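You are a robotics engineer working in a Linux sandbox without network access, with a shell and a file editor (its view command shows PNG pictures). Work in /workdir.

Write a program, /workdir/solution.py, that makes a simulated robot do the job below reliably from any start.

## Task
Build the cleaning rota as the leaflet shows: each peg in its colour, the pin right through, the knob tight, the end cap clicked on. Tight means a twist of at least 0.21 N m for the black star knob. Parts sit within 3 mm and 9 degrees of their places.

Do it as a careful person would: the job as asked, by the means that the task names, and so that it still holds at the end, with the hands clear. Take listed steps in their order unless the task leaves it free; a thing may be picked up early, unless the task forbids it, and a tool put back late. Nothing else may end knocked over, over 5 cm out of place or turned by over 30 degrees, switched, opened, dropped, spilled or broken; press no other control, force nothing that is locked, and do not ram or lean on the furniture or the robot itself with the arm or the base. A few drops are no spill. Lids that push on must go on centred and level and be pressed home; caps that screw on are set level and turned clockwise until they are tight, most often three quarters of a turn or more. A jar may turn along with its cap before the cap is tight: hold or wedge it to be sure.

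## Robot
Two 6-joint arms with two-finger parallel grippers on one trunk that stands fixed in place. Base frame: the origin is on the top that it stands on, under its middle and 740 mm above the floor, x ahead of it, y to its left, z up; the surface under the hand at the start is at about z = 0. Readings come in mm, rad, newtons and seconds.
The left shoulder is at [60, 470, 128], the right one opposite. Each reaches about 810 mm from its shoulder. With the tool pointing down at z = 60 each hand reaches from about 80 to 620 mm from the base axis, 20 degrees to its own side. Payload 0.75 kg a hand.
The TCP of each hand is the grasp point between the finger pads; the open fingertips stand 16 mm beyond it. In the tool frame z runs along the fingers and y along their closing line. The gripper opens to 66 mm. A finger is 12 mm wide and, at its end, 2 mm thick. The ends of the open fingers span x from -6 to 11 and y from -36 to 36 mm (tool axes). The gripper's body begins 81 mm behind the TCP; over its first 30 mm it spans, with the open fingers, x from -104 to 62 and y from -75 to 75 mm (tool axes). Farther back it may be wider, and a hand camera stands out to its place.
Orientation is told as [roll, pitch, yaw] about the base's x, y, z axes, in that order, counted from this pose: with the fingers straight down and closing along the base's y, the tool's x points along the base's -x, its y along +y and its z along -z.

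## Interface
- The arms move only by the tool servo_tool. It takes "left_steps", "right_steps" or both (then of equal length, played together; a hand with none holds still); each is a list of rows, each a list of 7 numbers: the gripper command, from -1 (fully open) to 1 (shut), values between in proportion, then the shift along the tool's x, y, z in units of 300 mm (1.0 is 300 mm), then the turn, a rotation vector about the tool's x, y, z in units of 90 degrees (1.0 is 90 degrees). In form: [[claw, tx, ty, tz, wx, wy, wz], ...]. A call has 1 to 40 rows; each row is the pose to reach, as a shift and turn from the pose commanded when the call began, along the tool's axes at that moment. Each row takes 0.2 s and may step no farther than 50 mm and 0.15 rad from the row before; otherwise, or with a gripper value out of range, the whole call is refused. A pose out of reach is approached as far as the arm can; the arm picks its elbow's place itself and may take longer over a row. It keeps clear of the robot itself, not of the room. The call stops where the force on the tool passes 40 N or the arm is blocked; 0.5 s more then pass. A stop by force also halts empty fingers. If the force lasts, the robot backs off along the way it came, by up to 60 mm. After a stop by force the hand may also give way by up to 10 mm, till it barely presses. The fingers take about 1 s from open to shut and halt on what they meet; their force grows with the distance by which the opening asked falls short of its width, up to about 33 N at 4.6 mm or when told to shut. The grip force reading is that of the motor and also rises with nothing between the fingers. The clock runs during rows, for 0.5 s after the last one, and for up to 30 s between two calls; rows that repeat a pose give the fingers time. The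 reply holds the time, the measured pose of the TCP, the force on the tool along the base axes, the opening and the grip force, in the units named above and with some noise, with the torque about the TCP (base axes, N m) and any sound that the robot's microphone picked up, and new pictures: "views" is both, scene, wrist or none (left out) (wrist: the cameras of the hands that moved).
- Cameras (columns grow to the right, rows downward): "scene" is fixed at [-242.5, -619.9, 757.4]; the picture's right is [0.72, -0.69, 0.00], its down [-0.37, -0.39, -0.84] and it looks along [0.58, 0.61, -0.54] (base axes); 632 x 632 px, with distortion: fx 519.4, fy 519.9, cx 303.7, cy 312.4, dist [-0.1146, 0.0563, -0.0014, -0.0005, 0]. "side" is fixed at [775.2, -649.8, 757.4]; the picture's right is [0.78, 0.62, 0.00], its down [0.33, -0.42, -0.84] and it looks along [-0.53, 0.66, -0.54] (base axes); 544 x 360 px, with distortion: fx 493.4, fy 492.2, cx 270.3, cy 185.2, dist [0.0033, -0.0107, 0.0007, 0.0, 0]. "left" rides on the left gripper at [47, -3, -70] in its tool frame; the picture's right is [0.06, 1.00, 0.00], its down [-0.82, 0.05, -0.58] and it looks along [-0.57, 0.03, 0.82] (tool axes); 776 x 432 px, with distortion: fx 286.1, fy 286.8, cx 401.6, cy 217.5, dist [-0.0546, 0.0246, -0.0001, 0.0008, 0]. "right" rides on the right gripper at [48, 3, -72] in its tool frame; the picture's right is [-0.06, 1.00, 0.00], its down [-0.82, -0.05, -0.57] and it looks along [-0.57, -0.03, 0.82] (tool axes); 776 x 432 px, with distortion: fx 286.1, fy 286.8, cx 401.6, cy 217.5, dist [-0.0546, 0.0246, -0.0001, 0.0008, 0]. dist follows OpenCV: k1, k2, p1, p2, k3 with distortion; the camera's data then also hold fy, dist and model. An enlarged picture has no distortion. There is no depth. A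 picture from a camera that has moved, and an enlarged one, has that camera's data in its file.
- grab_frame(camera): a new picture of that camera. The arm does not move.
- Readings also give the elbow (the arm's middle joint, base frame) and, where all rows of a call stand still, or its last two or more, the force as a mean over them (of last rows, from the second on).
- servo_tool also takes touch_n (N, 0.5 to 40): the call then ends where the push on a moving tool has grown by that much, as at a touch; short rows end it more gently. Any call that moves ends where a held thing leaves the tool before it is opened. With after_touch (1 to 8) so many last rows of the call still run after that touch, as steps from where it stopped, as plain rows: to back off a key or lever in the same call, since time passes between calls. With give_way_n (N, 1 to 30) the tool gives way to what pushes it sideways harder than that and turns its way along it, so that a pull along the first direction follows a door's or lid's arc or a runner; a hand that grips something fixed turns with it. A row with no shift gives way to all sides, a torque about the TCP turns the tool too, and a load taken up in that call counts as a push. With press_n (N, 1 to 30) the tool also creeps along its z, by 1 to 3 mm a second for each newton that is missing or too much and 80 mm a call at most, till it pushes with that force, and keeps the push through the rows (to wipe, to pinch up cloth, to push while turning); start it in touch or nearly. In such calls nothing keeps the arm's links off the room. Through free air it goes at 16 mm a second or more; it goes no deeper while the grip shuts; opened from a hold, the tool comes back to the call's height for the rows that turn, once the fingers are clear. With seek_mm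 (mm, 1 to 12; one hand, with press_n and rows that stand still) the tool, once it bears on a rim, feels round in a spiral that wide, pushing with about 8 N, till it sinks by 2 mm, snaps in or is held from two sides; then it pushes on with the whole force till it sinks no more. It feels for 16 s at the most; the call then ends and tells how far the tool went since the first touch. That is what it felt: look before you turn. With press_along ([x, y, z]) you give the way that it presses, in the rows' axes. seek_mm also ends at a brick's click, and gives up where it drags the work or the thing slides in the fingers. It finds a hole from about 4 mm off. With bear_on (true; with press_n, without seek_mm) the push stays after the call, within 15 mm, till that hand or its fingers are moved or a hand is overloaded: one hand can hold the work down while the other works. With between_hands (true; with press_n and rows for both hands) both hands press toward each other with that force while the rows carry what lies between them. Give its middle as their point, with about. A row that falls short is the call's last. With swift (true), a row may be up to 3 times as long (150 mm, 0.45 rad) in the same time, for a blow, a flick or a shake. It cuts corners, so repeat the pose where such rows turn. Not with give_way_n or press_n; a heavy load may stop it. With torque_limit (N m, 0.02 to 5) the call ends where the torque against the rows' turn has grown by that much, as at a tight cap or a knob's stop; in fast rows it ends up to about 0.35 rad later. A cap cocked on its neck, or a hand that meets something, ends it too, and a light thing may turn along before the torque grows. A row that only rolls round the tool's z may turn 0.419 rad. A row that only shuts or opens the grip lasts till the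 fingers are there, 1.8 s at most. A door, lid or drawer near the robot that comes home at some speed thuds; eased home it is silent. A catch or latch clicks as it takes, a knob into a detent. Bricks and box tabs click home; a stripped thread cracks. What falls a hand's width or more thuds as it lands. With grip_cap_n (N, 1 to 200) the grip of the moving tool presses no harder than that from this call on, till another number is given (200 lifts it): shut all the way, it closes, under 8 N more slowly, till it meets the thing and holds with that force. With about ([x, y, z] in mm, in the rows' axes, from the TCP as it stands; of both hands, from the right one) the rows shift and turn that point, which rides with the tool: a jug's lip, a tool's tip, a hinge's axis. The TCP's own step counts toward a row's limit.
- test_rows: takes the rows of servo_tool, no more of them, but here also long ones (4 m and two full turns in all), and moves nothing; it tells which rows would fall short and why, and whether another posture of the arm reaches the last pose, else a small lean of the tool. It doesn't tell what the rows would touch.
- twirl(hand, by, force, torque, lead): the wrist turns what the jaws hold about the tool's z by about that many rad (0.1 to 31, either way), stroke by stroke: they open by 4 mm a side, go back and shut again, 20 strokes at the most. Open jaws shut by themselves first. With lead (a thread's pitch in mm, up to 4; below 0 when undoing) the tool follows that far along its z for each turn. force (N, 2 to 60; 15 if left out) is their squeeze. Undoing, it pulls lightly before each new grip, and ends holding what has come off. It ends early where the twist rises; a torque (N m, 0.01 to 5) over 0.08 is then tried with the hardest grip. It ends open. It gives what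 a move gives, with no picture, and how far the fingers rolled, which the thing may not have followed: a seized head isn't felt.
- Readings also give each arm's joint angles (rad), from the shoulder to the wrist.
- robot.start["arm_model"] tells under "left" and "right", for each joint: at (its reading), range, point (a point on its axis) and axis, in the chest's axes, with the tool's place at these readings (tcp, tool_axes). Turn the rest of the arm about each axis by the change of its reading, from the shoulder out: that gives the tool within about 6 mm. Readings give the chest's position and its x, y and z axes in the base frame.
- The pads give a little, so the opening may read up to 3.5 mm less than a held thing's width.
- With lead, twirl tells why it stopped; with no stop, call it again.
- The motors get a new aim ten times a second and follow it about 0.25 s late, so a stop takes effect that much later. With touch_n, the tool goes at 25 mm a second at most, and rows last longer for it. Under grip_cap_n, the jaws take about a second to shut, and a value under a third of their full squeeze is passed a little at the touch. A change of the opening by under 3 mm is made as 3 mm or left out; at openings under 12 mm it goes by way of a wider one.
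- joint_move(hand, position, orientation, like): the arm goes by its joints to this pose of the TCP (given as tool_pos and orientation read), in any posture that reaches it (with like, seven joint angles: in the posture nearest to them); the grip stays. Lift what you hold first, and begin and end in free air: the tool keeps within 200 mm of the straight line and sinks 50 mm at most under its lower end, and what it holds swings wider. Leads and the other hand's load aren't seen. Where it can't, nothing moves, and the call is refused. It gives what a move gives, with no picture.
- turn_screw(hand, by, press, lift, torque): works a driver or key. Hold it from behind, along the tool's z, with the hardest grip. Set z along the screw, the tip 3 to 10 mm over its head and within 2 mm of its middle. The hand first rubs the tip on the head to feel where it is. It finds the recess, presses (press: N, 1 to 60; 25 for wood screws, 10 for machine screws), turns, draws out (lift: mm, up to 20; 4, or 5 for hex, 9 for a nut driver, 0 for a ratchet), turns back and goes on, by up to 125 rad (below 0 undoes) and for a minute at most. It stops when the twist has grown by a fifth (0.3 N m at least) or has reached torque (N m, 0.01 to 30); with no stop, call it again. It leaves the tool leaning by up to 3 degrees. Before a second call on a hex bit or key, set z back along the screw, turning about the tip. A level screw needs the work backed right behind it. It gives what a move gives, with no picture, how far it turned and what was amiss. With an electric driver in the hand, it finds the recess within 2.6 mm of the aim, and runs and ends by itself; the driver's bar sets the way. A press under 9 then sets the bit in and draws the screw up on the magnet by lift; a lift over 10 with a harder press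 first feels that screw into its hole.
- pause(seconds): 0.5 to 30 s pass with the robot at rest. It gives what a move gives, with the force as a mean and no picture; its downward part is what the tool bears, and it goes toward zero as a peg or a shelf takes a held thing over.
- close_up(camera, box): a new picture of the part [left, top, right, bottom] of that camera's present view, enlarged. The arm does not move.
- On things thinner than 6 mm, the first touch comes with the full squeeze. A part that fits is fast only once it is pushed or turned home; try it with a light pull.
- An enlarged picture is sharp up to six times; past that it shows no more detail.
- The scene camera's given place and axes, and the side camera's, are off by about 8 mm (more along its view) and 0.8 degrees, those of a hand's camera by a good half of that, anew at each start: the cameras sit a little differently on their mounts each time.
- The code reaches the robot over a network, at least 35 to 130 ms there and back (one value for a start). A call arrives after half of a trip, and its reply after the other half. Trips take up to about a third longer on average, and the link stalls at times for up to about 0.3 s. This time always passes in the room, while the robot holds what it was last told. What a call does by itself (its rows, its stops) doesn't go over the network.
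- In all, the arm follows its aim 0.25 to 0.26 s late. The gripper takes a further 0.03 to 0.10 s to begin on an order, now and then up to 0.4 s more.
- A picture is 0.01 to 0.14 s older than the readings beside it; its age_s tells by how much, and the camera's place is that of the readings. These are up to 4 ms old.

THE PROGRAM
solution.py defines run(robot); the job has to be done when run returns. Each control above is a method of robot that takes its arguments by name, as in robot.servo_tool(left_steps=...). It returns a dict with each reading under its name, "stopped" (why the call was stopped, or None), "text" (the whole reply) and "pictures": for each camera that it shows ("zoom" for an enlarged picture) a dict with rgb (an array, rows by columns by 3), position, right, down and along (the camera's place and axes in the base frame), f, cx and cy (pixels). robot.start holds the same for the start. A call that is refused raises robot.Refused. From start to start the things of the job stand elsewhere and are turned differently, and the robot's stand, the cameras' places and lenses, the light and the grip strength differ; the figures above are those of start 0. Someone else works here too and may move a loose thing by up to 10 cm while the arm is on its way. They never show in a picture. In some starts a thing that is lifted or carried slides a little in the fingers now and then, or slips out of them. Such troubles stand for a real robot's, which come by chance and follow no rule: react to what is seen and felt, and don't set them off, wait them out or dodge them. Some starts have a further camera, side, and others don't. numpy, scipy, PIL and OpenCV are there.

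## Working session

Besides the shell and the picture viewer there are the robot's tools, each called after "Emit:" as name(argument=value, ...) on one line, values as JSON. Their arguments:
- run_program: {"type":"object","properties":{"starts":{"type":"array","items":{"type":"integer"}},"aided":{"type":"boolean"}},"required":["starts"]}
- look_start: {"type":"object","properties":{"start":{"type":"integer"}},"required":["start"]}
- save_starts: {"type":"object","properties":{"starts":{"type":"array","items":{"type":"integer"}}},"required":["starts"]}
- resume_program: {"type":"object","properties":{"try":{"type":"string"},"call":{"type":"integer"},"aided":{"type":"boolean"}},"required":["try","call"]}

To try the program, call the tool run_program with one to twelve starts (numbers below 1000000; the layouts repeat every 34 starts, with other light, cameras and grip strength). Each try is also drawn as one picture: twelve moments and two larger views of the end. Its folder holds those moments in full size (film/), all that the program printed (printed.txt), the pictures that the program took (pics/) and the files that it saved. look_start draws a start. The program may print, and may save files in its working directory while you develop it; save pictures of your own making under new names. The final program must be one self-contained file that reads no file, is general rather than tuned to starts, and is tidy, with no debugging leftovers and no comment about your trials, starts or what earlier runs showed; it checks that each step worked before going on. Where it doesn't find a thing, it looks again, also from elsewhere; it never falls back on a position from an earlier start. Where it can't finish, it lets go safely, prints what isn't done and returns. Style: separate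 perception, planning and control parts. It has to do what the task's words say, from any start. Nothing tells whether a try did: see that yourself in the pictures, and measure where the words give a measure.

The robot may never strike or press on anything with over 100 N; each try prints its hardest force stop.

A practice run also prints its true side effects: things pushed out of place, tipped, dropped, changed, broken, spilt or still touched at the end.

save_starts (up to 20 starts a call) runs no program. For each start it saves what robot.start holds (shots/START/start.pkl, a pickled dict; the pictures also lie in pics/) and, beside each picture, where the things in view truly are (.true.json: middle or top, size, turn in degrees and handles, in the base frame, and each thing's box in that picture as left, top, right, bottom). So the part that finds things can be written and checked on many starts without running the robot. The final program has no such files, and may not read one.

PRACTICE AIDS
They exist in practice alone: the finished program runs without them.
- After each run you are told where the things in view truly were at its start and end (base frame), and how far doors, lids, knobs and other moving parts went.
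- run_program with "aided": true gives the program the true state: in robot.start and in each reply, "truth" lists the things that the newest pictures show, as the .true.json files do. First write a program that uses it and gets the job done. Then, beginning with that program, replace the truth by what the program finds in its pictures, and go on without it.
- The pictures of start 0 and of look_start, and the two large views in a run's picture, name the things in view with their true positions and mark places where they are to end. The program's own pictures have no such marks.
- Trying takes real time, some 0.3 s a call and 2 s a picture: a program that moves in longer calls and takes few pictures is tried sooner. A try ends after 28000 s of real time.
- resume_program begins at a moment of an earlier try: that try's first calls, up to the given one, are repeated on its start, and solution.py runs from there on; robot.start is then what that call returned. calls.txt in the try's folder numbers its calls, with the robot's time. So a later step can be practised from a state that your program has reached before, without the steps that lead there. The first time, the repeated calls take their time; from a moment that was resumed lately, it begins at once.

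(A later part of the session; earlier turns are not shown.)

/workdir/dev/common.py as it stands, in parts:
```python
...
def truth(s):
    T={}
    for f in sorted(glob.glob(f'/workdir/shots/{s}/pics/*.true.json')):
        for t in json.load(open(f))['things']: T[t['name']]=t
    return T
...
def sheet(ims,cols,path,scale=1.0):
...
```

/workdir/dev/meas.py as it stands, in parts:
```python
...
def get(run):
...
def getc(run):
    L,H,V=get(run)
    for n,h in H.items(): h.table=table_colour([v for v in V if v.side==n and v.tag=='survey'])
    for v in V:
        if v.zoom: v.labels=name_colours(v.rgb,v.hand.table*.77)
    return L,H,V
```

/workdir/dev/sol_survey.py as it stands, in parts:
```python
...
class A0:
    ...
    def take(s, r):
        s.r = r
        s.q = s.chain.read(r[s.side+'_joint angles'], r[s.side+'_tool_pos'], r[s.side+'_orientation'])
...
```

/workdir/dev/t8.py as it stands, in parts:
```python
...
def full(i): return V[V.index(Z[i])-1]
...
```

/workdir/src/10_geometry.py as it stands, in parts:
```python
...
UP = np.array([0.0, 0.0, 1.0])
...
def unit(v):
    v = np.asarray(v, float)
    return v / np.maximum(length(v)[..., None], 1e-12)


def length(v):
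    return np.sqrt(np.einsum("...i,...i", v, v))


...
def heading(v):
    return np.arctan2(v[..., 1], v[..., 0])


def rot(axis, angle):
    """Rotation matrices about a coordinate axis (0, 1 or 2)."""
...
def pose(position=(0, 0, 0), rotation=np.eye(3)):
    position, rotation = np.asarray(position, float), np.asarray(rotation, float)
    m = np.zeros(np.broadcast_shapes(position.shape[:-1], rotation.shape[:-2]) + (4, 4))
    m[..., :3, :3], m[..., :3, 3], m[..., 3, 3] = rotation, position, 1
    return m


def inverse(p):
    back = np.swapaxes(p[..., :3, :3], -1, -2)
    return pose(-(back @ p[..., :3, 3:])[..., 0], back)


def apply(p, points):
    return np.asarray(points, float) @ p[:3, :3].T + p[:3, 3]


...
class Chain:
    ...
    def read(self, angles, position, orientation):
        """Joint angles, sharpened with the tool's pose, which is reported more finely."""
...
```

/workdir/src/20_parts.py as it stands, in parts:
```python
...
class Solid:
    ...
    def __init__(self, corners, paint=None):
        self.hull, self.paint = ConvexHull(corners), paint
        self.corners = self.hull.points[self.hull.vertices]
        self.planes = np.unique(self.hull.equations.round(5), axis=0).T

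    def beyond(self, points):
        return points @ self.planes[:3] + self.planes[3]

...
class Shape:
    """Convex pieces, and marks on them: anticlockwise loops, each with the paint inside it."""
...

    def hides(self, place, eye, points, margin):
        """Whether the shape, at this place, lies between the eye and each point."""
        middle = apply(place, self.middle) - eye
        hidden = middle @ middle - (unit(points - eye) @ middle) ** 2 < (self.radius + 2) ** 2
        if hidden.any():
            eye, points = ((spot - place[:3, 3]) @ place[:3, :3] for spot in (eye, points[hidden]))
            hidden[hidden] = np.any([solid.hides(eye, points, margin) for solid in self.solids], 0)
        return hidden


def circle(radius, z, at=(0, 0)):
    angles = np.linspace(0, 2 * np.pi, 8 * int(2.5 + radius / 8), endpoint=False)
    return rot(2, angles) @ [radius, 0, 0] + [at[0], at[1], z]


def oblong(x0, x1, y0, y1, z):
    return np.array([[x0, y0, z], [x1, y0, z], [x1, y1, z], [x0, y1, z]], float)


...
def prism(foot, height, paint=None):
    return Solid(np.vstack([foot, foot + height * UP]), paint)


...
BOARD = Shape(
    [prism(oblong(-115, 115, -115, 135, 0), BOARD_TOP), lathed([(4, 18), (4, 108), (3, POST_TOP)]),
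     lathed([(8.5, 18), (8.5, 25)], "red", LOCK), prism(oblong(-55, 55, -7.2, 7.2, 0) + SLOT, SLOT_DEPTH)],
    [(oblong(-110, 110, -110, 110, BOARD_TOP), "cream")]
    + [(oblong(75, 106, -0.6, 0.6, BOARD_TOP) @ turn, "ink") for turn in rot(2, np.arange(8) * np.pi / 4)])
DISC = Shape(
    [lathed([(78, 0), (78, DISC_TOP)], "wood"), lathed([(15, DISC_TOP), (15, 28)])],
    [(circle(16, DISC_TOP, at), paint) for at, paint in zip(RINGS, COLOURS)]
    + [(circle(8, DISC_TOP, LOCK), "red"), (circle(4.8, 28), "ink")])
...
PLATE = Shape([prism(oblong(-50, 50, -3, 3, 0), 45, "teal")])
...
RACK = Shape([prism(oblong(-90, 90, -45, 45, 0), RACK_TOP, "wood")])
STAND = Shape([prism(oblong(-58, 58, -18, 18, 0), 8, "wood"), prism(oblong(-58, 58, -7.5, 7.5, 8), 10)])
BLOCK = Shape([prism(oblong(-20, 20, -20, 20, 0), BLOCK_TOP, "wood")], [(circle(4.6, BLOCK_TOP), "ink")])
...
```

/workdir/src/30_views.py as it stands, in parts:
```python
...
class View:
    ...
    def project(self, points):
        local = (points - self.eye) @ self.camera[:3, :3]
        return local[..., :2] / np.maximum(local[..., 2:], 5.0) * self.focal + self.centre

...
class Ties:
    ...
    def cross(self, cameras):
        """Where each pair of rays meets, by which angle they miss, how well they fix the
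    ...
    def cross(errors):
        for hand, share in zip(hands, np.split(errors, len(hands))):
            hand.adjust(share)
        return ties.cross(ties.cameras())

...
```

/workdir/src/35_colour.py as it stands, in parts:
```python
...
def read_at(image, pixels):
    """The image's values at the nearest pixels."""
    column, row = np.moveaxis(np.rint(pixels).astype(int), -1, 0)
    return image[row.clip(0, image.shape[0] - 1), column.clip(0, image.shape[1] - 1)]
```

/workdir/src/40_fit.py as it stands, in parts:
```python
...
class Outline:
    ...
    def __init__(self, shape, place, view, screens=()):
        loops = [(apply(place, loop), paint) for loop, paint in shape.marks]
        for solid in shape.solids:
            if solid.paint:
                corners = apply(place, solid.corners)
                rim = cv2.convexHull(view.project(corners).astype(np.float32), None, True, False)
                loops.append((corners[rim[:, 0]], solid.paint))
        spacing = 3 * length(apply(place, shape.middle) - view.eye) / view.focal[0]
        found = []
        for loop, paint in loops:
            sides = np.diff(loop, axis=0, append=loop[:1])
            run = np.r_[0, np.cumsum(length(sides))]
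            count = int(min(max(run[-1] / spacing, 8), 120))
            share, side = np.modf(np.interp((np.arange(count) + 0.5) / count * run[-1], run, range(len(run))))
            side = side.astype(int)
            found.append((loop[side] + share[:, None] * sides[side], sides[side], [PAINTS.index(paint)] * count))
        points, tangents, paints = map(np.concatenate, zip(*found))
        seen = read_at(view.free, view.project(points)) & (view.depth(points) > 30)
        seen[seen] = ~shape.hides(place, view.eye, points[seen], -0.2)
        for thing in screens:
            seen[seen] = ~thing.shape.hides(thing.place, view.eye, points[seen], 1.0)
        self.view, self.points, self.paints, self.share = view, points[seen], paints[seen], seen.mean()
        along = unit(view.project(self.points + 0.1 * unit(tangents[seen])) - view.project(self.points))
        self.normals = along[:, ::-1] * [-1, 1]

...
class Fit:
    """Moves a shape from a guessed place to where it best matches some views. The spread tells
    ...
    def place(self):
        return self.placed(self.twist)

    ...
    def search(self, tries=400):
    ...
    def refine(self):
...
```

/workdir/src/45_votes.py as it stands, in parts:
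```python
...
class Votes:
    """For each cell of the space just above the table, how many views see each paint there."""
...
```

View /tmp/a.png

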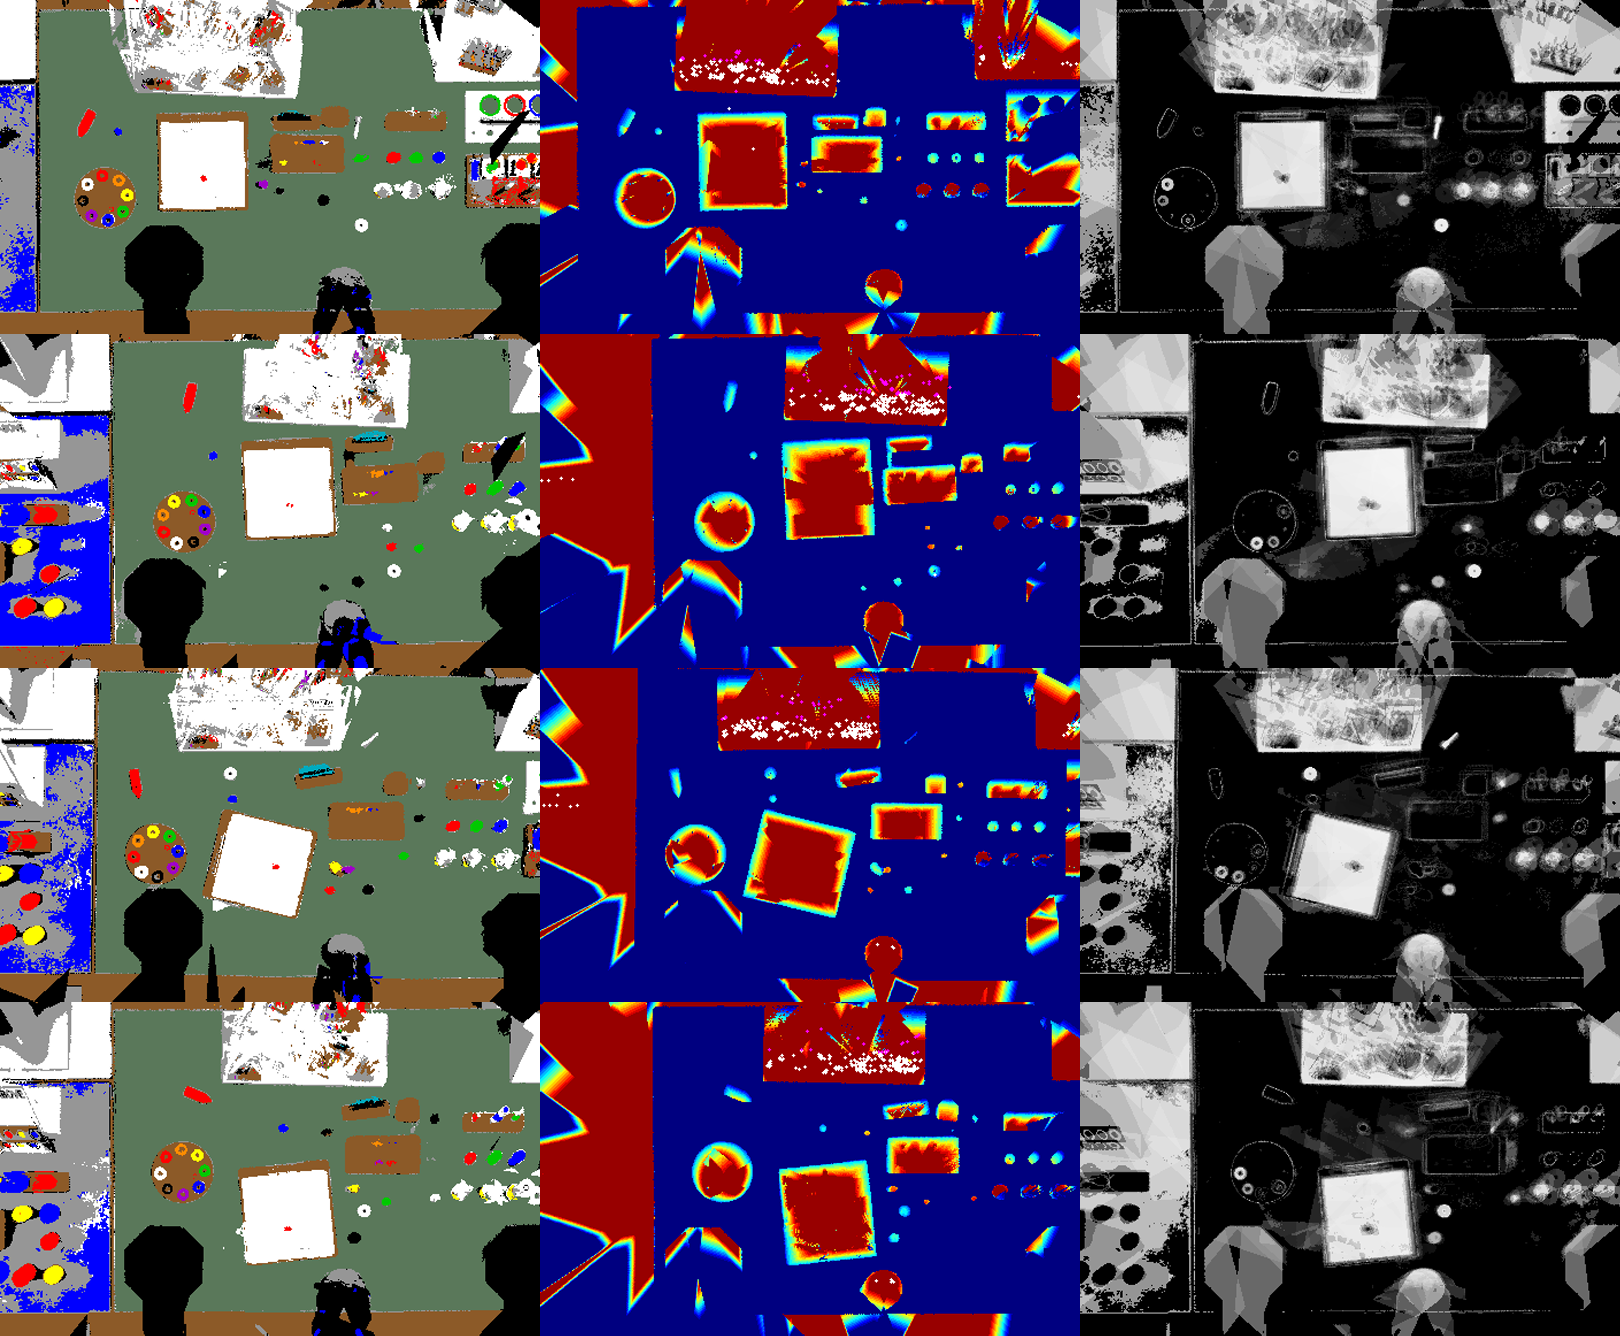

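```bash
cd /workdir/dev; python3 -c "
from common import *
for s in range(34):
    T=truth(s);o=[]
    for n,t in T.items():
        c=np.array(t['centre']);d=np.hypot(c[0]-60,c[1]-470)
        if t['tilt']!=0 or d>590: o.append('%s(%d,%d,%d t%d y%d%s)'%(n.split()[0] if 'peg' in n else n.split()[-1].upper(),*c,t['tilt'],t['yaw'],' d%d'%d if d>560 else ''))
    print(s,len(T),*o)
"
python3 -c "
from meas import *
ims=[]
for s,X in ((27,truth(27)['lock pin']['centre']),(4,truth(4)['lock pin']['centre']),(4,truth(4)['black room peg']['centre']),(16,truth(16)['blue room peg']['centre'])):
    L,H,V=get(f'005_start{s}');X=np.array(X);V=[v for v in V if v.tag=='survey' and read_at(cv2.erode(v.free.astype(np.uint8),None,iterations=25),v.project(X))]
    V.sort(key=lambda v:length(v.eye-X))
    for v in (V*2)[:5]:
        c=v.project(X);k=2.5;ims.append(cv2.warpAffine(v.rgb,np.array([[k,0,150-k*c[0]],[0,k,130-k*c[1]]]),(300,260),flags=cv2.INTER_CUBIC))
sheet(ims,5,'/tmp/a.png')"
```

```text
0 16 PIN(415,-35,7 t84 y80 d617)
1 16 blue(449,75,20 t180 y-31) white(419,-35,20 t0 y152 d619) PIN(594,-26,7 t84 y-138 d728) COLLAR(546,57,10 t0 y122 d637)
2 16 SPACER(578,-200,4 t0 y-2 d846) red(321,-178,26 t0 y-90 d698) orange(369,-132,26 t0 y-90 d676) green(264,-89,20 t0 y48 d595) blue(369,-178,26 t0 y-90 d717) purple(220,-103,20 t0 y101 d594) black(369,-86,26 t0 y-90 d636) white(360,-279,10 t90 y-6 d806) PIN(422,-323,7 t84 y-133 d871) PLATE(467,-107,31 t0 y-106 d706) KNOB(194,-202,8 t0 y-70 d685)
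3 16 white(474,-66,20 t0 y8 d677) PIN(607,54,7 t85 y-29 d687)
4 16 SPACER(126,-131,4 t0 y-12 d604) red(190,-122,20 t0 y108 d606) orange(373,-72,26 t0 y-87 d625) green(185,-193,20 t0 y-59 d674) blue(375,-118,26 t0 y-87 d667) purple(325,-75,26 t0 y-87 d606) black(416,-16,10 t90 y92 d602) white(239,-113,20 t0 y-7 d609) PIN(402,-230,35 t0 y-89 d779) PLATE(458,-68,31 t0 y-87 d669)
5 16 purple(215,7,10 t90 y111) PIN(332,-184,7 t84 y-91 d708) COLLAR(484,-167,10 t0 y-173 d765)
6 16 SPACER(186,-177,4 t0 y112 d659) red(321,-178,26 t0 y-90 d698) orange(369,-132,26 t0 y-90 d676) green(293,-302,20 t0 y1 d806) blue(369,-178,26 t0 y-90 d717) purple(172,-116,20 t0 y-22 d596) black(369,-86,26 t0 y-90 d636) white(420,-319,20 t0 y141 d867) PIN(553,-243,7 t84 y154 d866) COLLAR(493,-94,10 t0 y-72 d711) PLATE(439,-92,31 t0 y-97 d677) KNOB(146,-301,8 t0 y-65 d775)
7 16 red(321,-128,26 t0 y-90 d652) orange(369,-82,26 t0 y-90 d632) green(328,-280,20 t0 y71 d796) blue(369,-128,26 t0 y-90 d673) purple(321,-82,26 t0 y-90 d610) black(369,-36,26 t0 y-90 d592) white(377,-223,10 t90 y179 d762) PIN(549,-205,7 t84 y102 d833) COLLAR(462,-253,10 t0 y117 d827) PLATE(456,-49,31 t0 y-96 d652) KNOB(250,-141,8 t0 y-105 d639)
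8 16 yellow(325,223,10 t90 y1) white(378,-60,20 t0 y169 d618) PIN(587,-55,7 t84 y77 d743)
9 16 SPACER(56,-147,4 t0 y-39 d617) red(327,-129,26 t0 y-93 d655) orange(377,-85,26 t0 y-93 d639) green(215,-225,20 t0 y25 d712) blue(375,-131,26 t0 y-93 d678) purple(330,-83,26 t0 y-93 d615) black(380,-39,26 t0 y-93 d601) white(373,-177,26 t0 y-93 d718) PIN(354,-226,7 t85 y-91 d755) COLLAR(527,-262,10 t0 y-36 d868) PLATE(454,-66,31 t0 y-82 d665)
10 16 red(321,-128,26 t0 y-90 d652) orange(369,-82,26 t0 y-90 d632) green(447,-235,20 t0 y-87 d804) blue(369,-128,26 t0 y-90 d673) black(353,8,10 t90 y-156) white(282,-249,20 t0 y-163 d752) PIN(528,-208,7 t84 y152 d823) PLATE(451,-51,31 t0 y-81 d651) KNOB(124,-222,8 t0 y-50 d694)
11 16 white(387,-78,20 t0 y69 d638) PIN(595,75,7 t84 y-153 d665)
12 16 SPACER(479,-283,4 t0 y89 d861) red(321,-128,26 t0 y-90 d652) orange(369,-82,26 t0 y-90 d632) green(209,-239,20 t0 y-14 d724) blue(369,-128,26 t0 y-90 d673) white(358,-224,10 t90 y-10 d755) PIN(540,-153,7 t84 y10 d786) PLATE(469,-71,31 t0 y-96 d678) KNOB(216,-160,8 t0 y-42 d649)
13 16 SPACER(472,-270,4 t0 y-171 d846) red(328,-133,26 t0 y-87 d659) orange(373,-84,26 t0 y-87 d636) green(267,-159,20 t0 y-137 d662) blue(376,-130,26 t0 y-87 d678) purple(325,-87,26 t0 y-87 d616) black(370,-39,26 t0 y-87 d595) white(275,-235,20 t0 y176 d737) PIN(517,-157,35 t0 y-74 d775) COLLAR(453,-146,10 t0 y74 d730) PLATE(447,-57,31 t0 y-80 d653) KNOB(180,-208,8 t0 y-51 d688)
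14 16 green(311,-25,10 t90 y180) PIN(448,-58,7 t84 y-104 d655)
15 16 green(219,-110,20 t0 y158 d601) blue(369,-78,26 t0 y-90 d629) white(531,-141,20 t0 y9 d771) PIN(332,-207,7 t84 y-134 d729) COLLAR(549,-44,10 t0 y-171 d709) PLATE(466,-21,31 t0 y-84 d637)
16 16 SPACER(172,-287,4 t0 y1 d765) red(268,-206,10 t90 y86 d707) orange(369,-132,26 t0 y-90 d676) green(293,-295,20 t0 y-49 d799) blue(415,-180,11 t90 y-73 d740) purple(321,-132,26 t0 y-90 d656) black(369,-86,26 t0 y-90 d636) white(347,-292,20 t0 y-66 d814) PIN(520,-330,7 t84 y-101 d922) PLATE(460,-115,31 t0 y-86 d708) KNOB(164,-141,8 t0 y-34 d619)
17 16 yellow(218,21,10 t90 y127) green(257,-153,20 t0 y149 d653) blue(369,-78,26 t0 y-90 d629) white(442,-196,20 t0 y-127 d767) PIN(558,-60,7 t84 y-134 d727) COLLAR(355,-191,10 t0 y-38 d723)
18 16 SPACER(224,-120,4 t0 y177 d612) orange(369,-82,26 t0 y-90 d632) green(226,-256,20 t0 y89 d744) blue(369,-128,26 t0 y-90 d673) black(369,-36,26 t0 y-90 d592) white(365,-234,20 t0 y-152 d767) PIN(434,-223,7 t85 y174 d787) COLLAR(310,-275,10 t0 y-165 d785) PLATE(477,-43,31 t0 y-103 d661)
19 16 SPACER(220,-158,4 t0 y123 d648) red(264,-125,10 t90 y-87 d629) orange(369,-73,26 t0 y-91 d624) green(316,-271,20 t0 y-170 d783) blue(348,-222,10 t90 y-4 d749) purple(262,-24,11 t90 y92) white(518,-206,20 t0 y-21 d816) PIN(536,-139,7 t84 y70 d772) COLLAR(193,-213,10 t0 y-80 d695) PLATE(445,-76,31 t0 y-79 d668)
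20 16 SPACER(320,-76,4 t0 y-67 d604) red(280,128,10 t90 y76) PIN(526,10,7 t84 y29 d654)
21 16 white(351,-68,20 t0 y82 d611) PIN(494,-70,7 t84 y33 d692)
22 16 red(325,-144,26 t0 y-96 d668) orange(377,-103,26 t0 y-96 d654) green(165,-175,20 t0 y-119 d653) blue(372,-149,26 t0 y-96 d693) black(382,-58,26 t0 y-96 d618) white(482,-244,20 t0 y2 d829) PIN(586,-89,7 t84 y165 d767) COLLAR(434,-36,10 t0 y-55 d629) PLATE(503,10,31 t0 y-89 d638) KNOB(87,-141,8 t0 y-159 d611)
23 16 PIN(545,-33,7 t84 y-23 d698)
24 16 PIN(551,131,7 t84 y72 d596)
25 16 yellow(269,181,11 t90 y89) green(321,-72,20 t0 y-30 d601) PIN(547,79,7 t84 y118 d624)
26 16 SPACER(70,-140,4 t0 y5 d610) orange(375,-72,26 t0 y-92 d626) green(244,-163,20 t0 y-105 d659) blue(373,-118,26 t0 y-92 d666) white(371,-164,26 t0 y-92 d706) PIN(402,-253,7 t84 y-138 d799) COLLAR(598,-75,10 t0 y-84 d765) PLATE(443,-73,31 t0 y-87 d664) KNOB(229,-105,8 t0 y-28 d599)
27 16 red(321,-128,26 t0 y-90 d652) orange(369,-82,26 t0 y-90 d632) green(225,-113,20 t0 y-172 d605) blue(369,-128,26 t0 y-90 d673) purple(321,-82,26 t0 y-90 d610) white(233,-236,20 t0 y-120 d726) PIN(425,-182,24 t38 y-172 d747) COLLAR(440,-237,10 t0 y75 d802) PLATE(464,-60,31 t0 y-83 d666)
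28 16 red(222,-157,11 t90 y-99 d647) orange(383,-91,26 t0 y-90 d647) green(216,-123,20 t0 y68 d613) blue(382,-137,26 t0 y-90 d687) purple(335,-91,26 t0 y-90 d624) black(383,-45,26 t0 y-90 d607) white(433,-267,20 t0 y72 d826) PIN(582,-205,7 t84 y-74 d853) PLATE(497,-68,31 t0 y-90 d693) KNOB(150,-122,8 t0 y-145 d598)
29 16 green(298,-185,20 t0 y-80 d696) blue(369,-78,26 t0 y-90 d629) purple(269,-29,10 t90 y85) white(352,-203,20 t180 y71 d733) PIN(506,-84,7 t85 y72 d711) COLLAR(259,-208,10 t0 y172 d706) PLATE(475,33,31 t0 y-87 d602) KNOB(241,-135,8 t0 y-94 d631)
30 16 SPACER(161,-224,4 t0 y-11 d701) red(332,-143,26 t0 y-90 d670) orange(380,-96,26 t0 y-90 d650) green(364,-256,20 t0 y151 d787) blue(380,-142,26 t0 y-90 d690) purple(332,-97,26 t0 y-90 d628) black(379,-50,26 t0 y-90 d610) white(497,-276,20 t0 y155 d864) PIN(538,-197,7 t85 y149 d820) COLLAR(261,-113,10 t0 y-169 d616) PLATE(481,-52,31 t0 y-71 d670)
31 16 red(321,-178,26 t0 y-90 d698) orange(369,-132,26 t0 y-90 d676) yellow(321,-86,26 t0 y-90 d614) green(210,-254,20 t0 y-30 d739) blue(369,-178,26 t0 y-90 d717) purple(167,-120,20 t0 y-101 d599) black(369,-86,26 t0 y-90 d636) white(504,-233,20 t0 y-161 d831) PIN(508,-315,7 t84 y121 d903) COLLAR(168,-208,10 t0 y98 d686) PLATE(441,-92,31 t0 y-96 d678) KNOB(220,-151,8 t0 y-53 d641)
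32 16 white(377,-141,20 t0 y-142 d688) PIN(525,-90,7 t84 y-99 d727) KNOB(218,-125,8 t0 y5 d615)
33 16 red(321,-128,26 t0 y-90 d652) orange(369,-82,26 t0 y-90 d632) green(321,-174,26 t0 y-90 d694) blue(369,-128,26 t0 y-90 d673) purple(321,-82,26 t0 y-90 d610) white(369,-174,26 t0 y-90 d714) PIN(430,-267,7 t85 y-131 d824) COLLAR(370,-285,10 t0 y-71 d816) PLATE(453,-63,31 t0 y-83 d662) KNOB(185,-125,8 t0 y-3 d607)
```

View /tmp/a.png

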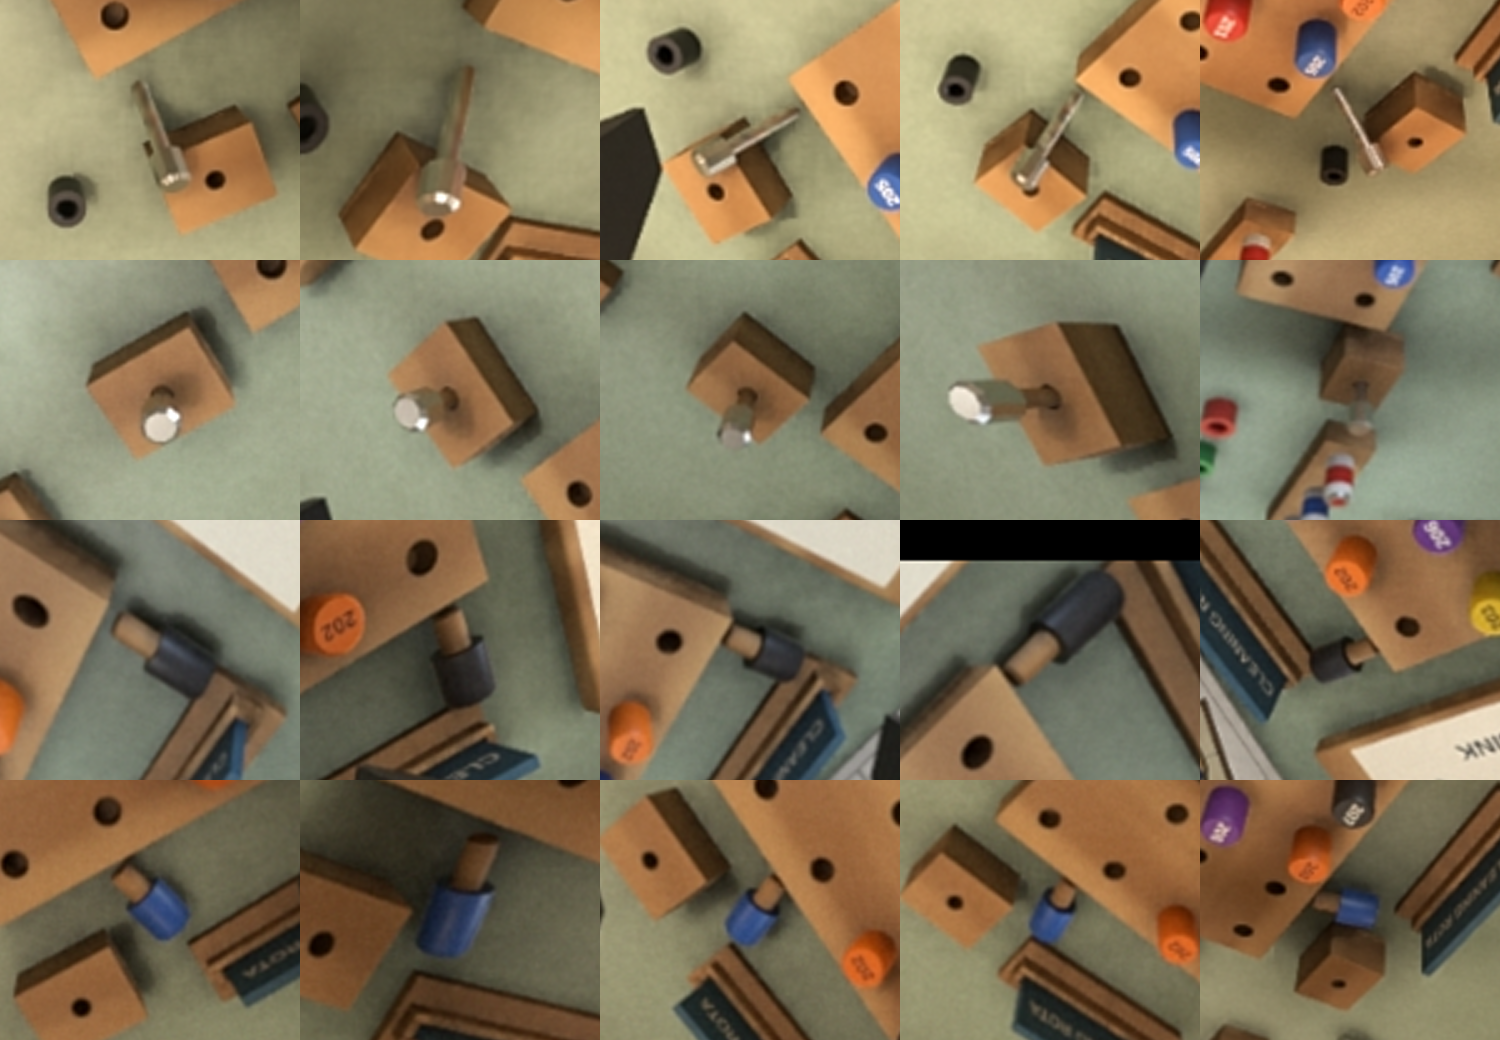

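```bash
cd /workdir; python3 - <<'E'
s=open('src/20_parts.py').read()
s=s.replace('''    def hides(self, place, eye, points, margin):
''','''    def rims(self, place, project, spacing):
        """Points, directions and paints along the marks and round the painted pieces as seen."""
        loops = [(apply(place, loop), paint) for loop, paint in self.marks]
        for solid in self.solids:
            if solid.paint:
                corners = apply(place, solid.corners)
                rim = cv2.convexHull(project(corners).astype(np.float32), None, True, False)
                loops.append((corners[rim[:, 0]], solid.paint))
        found = []
        for loop, paint in loops:
            sides = np.diff(loop, axis=0, append=loop[:1])
            run = np.r_[0, np.cumsum(length(sides))]
            count = int(min(max(run[-1] / spacing, 8), 120))
            share, side = np.modf(np.interp((np.arange(count) + 0.5) / count * run[-1], run, range(len(run))))
            side = side.astype(int)
            found.append((loop[side] + share[:, None] * sides[side], sides[side], [PAINTS.index(paint)] * count))
        return map(np.concatenate, zip(*found))

    def resting(self, tilt, sunk=0):
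        """The pose in which the shape rests on level ground, tilted by so many degrees."""
        rotation = rot(0, np.radians(tilt))
        return pose(-(rotation @ self.middle) * [1, 1, 0] - ((self.corners @ rotation[2]).min() + sunk) * UP, rotation)

    def hides(self, place, eye, points, margin):
''')
s=s.replace('''def circle(radius''','''class Thing:
    def __init__(self, shape, place=np.eye(4)):
        self.shape, self.place = shape, place

    @property
    def middle(self):
        return apply(self.place, self.shape.middle)


def clearance(things, points, limit=60.0):
    """How far each point stays from the nearest of the things, up to a limit; negative inside."""
    flat = points.reshape(-1, 3)
    gaps, low, high = np.full(len(flat), limit), flat.min(0, initial=1e9), flat.max(0, initial=-1e9)
    for thing in things:
        corners = apply(thing.place, thing.shape.corners)
        first, last = corners.min(0) - limit, corners.max(0) + limit
        if (first < high).all() and (last > low).all():
            near = np.flatnonzero(flat[:, 2] < last[2])
            for axis in (1, 0):
                near = near[abs(flat[near, axis] - (first + last)[axis] / 2) < (last - first)[axis] / 2]
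            local = apply(inverse(thing.place), flat[near]).astype(np.float32)
            gaps[near] = np.min([gaps[near]] + [solid.beyond(local).max(1) for solid in thing.shape.solids], 0)
    return gaps.reshape(points.shape[:-1])


def circle(radius''')
s=s.replace("axis=0).T\n\n    def beyond","axis=0).T.astype(np.float32)\n\n    def beyond")
open('src/20_parts.py','w').write(s)
s=open('src/40_fit.py').read()
a=s.index("        loops = [(apply(place, loop)"); b=s.index("        seen = read_at(view.free")
s=s[:a]+'''        spacing = 3 * length(apply(place, shape.middle) - view.eye) / view.focal[0]
        points, tangents, paints = shape.rims(place, view.project, spacing)
'''+s[b:]
open('src/40_fit.py','w').write(s)
E
cat >> src/45_votes.py <<'E'

    def cells(self, points):
        return np.rint((points - self.CORNER) / self.CELL).astype(int)

    def guesses(self, shape, postures, ground):
        """The likeliest places of a shape, best first, as (merit, place). The ground gives the
        height of what it may rest on, and is NaN where it cannot be."""
        inset, shares, found = max(2.5, shape.radius / 20), functools.cache(self.share), []
        for posture in postures:
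            points, tangents, paints = shape.rims(posture, lambda spots: spots[:, :2] * [1, -1], 2.5 * inset)
            points, inward, paints = (a[~PLAIN[paints]] for a in (points, unit(np.cross(UP, tangents)), paints))
            main = np.bincount(paints).argmax()
            spots = self.spots(np.nan_to_num(ground)[..., None])
            level = self.cells(spots + points[paints == main, 2].mean() * UP)[..., 2:].clip(0, self.SIZE[2] - 1)
            blot = np.take_along_axis(shares(PAINTS[main]), level, 2)[..., 0]
            blot = ndimage.uniform_filter(ndimage.maximum_filter(blot, 3), int(length(points[:, :2]).mean() / 2))
            hopeful = (blot > 0.25) & (blot > 0.93 * ndimage.maximum_filter(blot, int(shape.radius / 2)))
            spots = spots[ndimage.binary_dilation(hopeful) & (ground + apply(posture, shape.corners)[:, 2].min() > -1)]
            even = np.ptp(length(points[paints == main, :2])) < 1 and shape.radius < 50
            turns = rot(2, np.linspace(0, 2 * np.pi, 1 if even else int(3 * shape.radius / inset), endpoint=False))
            merits = np.zeros((len(spots), len(turns)), np.float32)
            for paint in np.unique(paints):
                share, strides = shares(PAINTS[paint]), np.array(self.total.strides)
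                for sign, step in ((1, inset), (-1, -1.6 * inset)):
                    probes = turns @ (points + step * inward)[paints == paint, None, :, None]
                    for probe in self.cells(probes[..., 0] + self.CORNER).clip([-99, -99, -9], [99, 99, 15]) @ strides:
                        merits += sign / len(points) * share.take((self.cells(spots) @ strides)[:, None] + probe, mode="clip")
            for _ in range(3 * (len(spots) > 0)):
                spot, turn = np.unravel_index(merits.argmax(), merits.shape)
                found.append((merits[spot, turn], pose(spots[spot], turns[turn]) @ posture))
                merits[length(spots - spots[spot]) < shape.radius] = -1
        return sorted(found, key=lambda guess: -guess[0])
E
cd dev; cat > t21.py <<'E'
from meas import *
for s in map(int,sys.argv[1:]):
    L,H,V=getc(f'005_start{s}');V=[v for v in V if v.tag=='survey'];W=Votes(V);T=truth(s)
    g=np.zeros(W.SIZE[:2]);S=W.spots(0);g[(S[...,0]<0)|(S[...,0]>660)]=np.nan
    ims=[]
    for n,sh,ps in [('board',BOARD,[(0,0)]),('disc',DISC,[(0,0)]),('rack',RACK,[(0,0)]),('stand',STAND,[(0,0)]),('block',BLOCK,[(0,0)]),('plate',PLATE,[(0,-8)])]:
        t=time.time();G=W.guesses(sh,[sh.resting(*p) for p in ps],g);t=time.time()-t
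        F=[Fit(sh,p,V,[3,3,.5,0,0,3]).search().refine() for m,p in G[:2]]
        print(s,n,'%.2fs'%t,*['| %.2f %.2f %s %.0f'%(m,f.score,f.place[:3,3].round(1),np.degrees(heading(f.place[:3,0]))) for (m,p),f in zip(G,F)])
        if n=='block':
            p=max(F,key=lambda f:f.score).place
            for h in (20,22,24): print([round(Fit(Shape([prism(oblong(-h,h,-h,h,0),z,'wood')],[(circle(4.6,z),'ink')]),p,V,[2,2,0,0,0,3]).search(150).refine().score,2) for z in (22,26,30,34)])
E
python3 t21.py 0 17 | sed 's/np.float64//g'
```

```text
0 board 0.09s | 0.84 0.66 [315.5 368.7  -0.4] -89 | 0.32 0.36 [637.9 907.   -0.4] -180
0 disc 0.16s | 0.72 0.72 [231.9 623.4  -0.9] -60 | 0.11 0.15 [375.1 120.5   0.7] 167
0 rack 0.03s | 0.71 0.75 [344.3  97.    0.1] 90 | 0.35 0.36 [ 455.8 -202.    -1. ] 90
0 stand 0.03s | 0.44 0.50 [ 428.7 -169.5   -0.5] 90 | 0.34 0.39 [ 428.8 -218.6   -0.9] -90
0 block 0.04s | 0.41 0.15 [437.1 463.   -0.1] -141 | 0.41 0.50 [439.7  18.2  -2.6] 90
[(0.44), (0.51), (0.57), (0.54)]
[(0.47), (0.49), (0.48), (0.48)]
[(0.45), (0.45), (0.48), (0.47)]
0 plate 0.03s | 0.25 0.21 [440.4 127.3   6.7] 104 | 0.14 0.08 [496.1 886.9   8. ] 114
17 board 0.06s | 0.79 0.71 [234.7 211.1  -0.1] -14 | 0.40 0.27 [635.5 333.8  -1.5] 0
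17 disc 0.15s | 0.70 0.83 [262.5 491.7   0.3] 30 | 0.09 0.13 [ 274.4 -507.7    0.1] -129
17 rack 0.03s | 0.72 0.83 [347.2 -58.3  -0.2] 89 | 0.33 0.39 [ 453.8 -360.1   -1.4] 89
17 stand 0.04s | 0.55 0.67 [462.2  67.1  -0.2] 99 | 0.40 0.44 [ 426.7 -364.1   -0.9] 89
17 block 0.04s | 0.37 0.27 [291.6 774.7   0.2] -52 | 0.37 0.42 [ 429.7 -290.    -0.7] -1
[(0.54), (0.47), (0.43), (0.42)]
[(0.44), (0.42), (0.4), (0.39)]
[(0.42), (0.41), (0.39), (0.38)]
17 plate 0.03s | 0.32 0.25 [473.9  70.    7. ] 114 | 0.16 0.15 [349.9 654.5   7.6] 179
```

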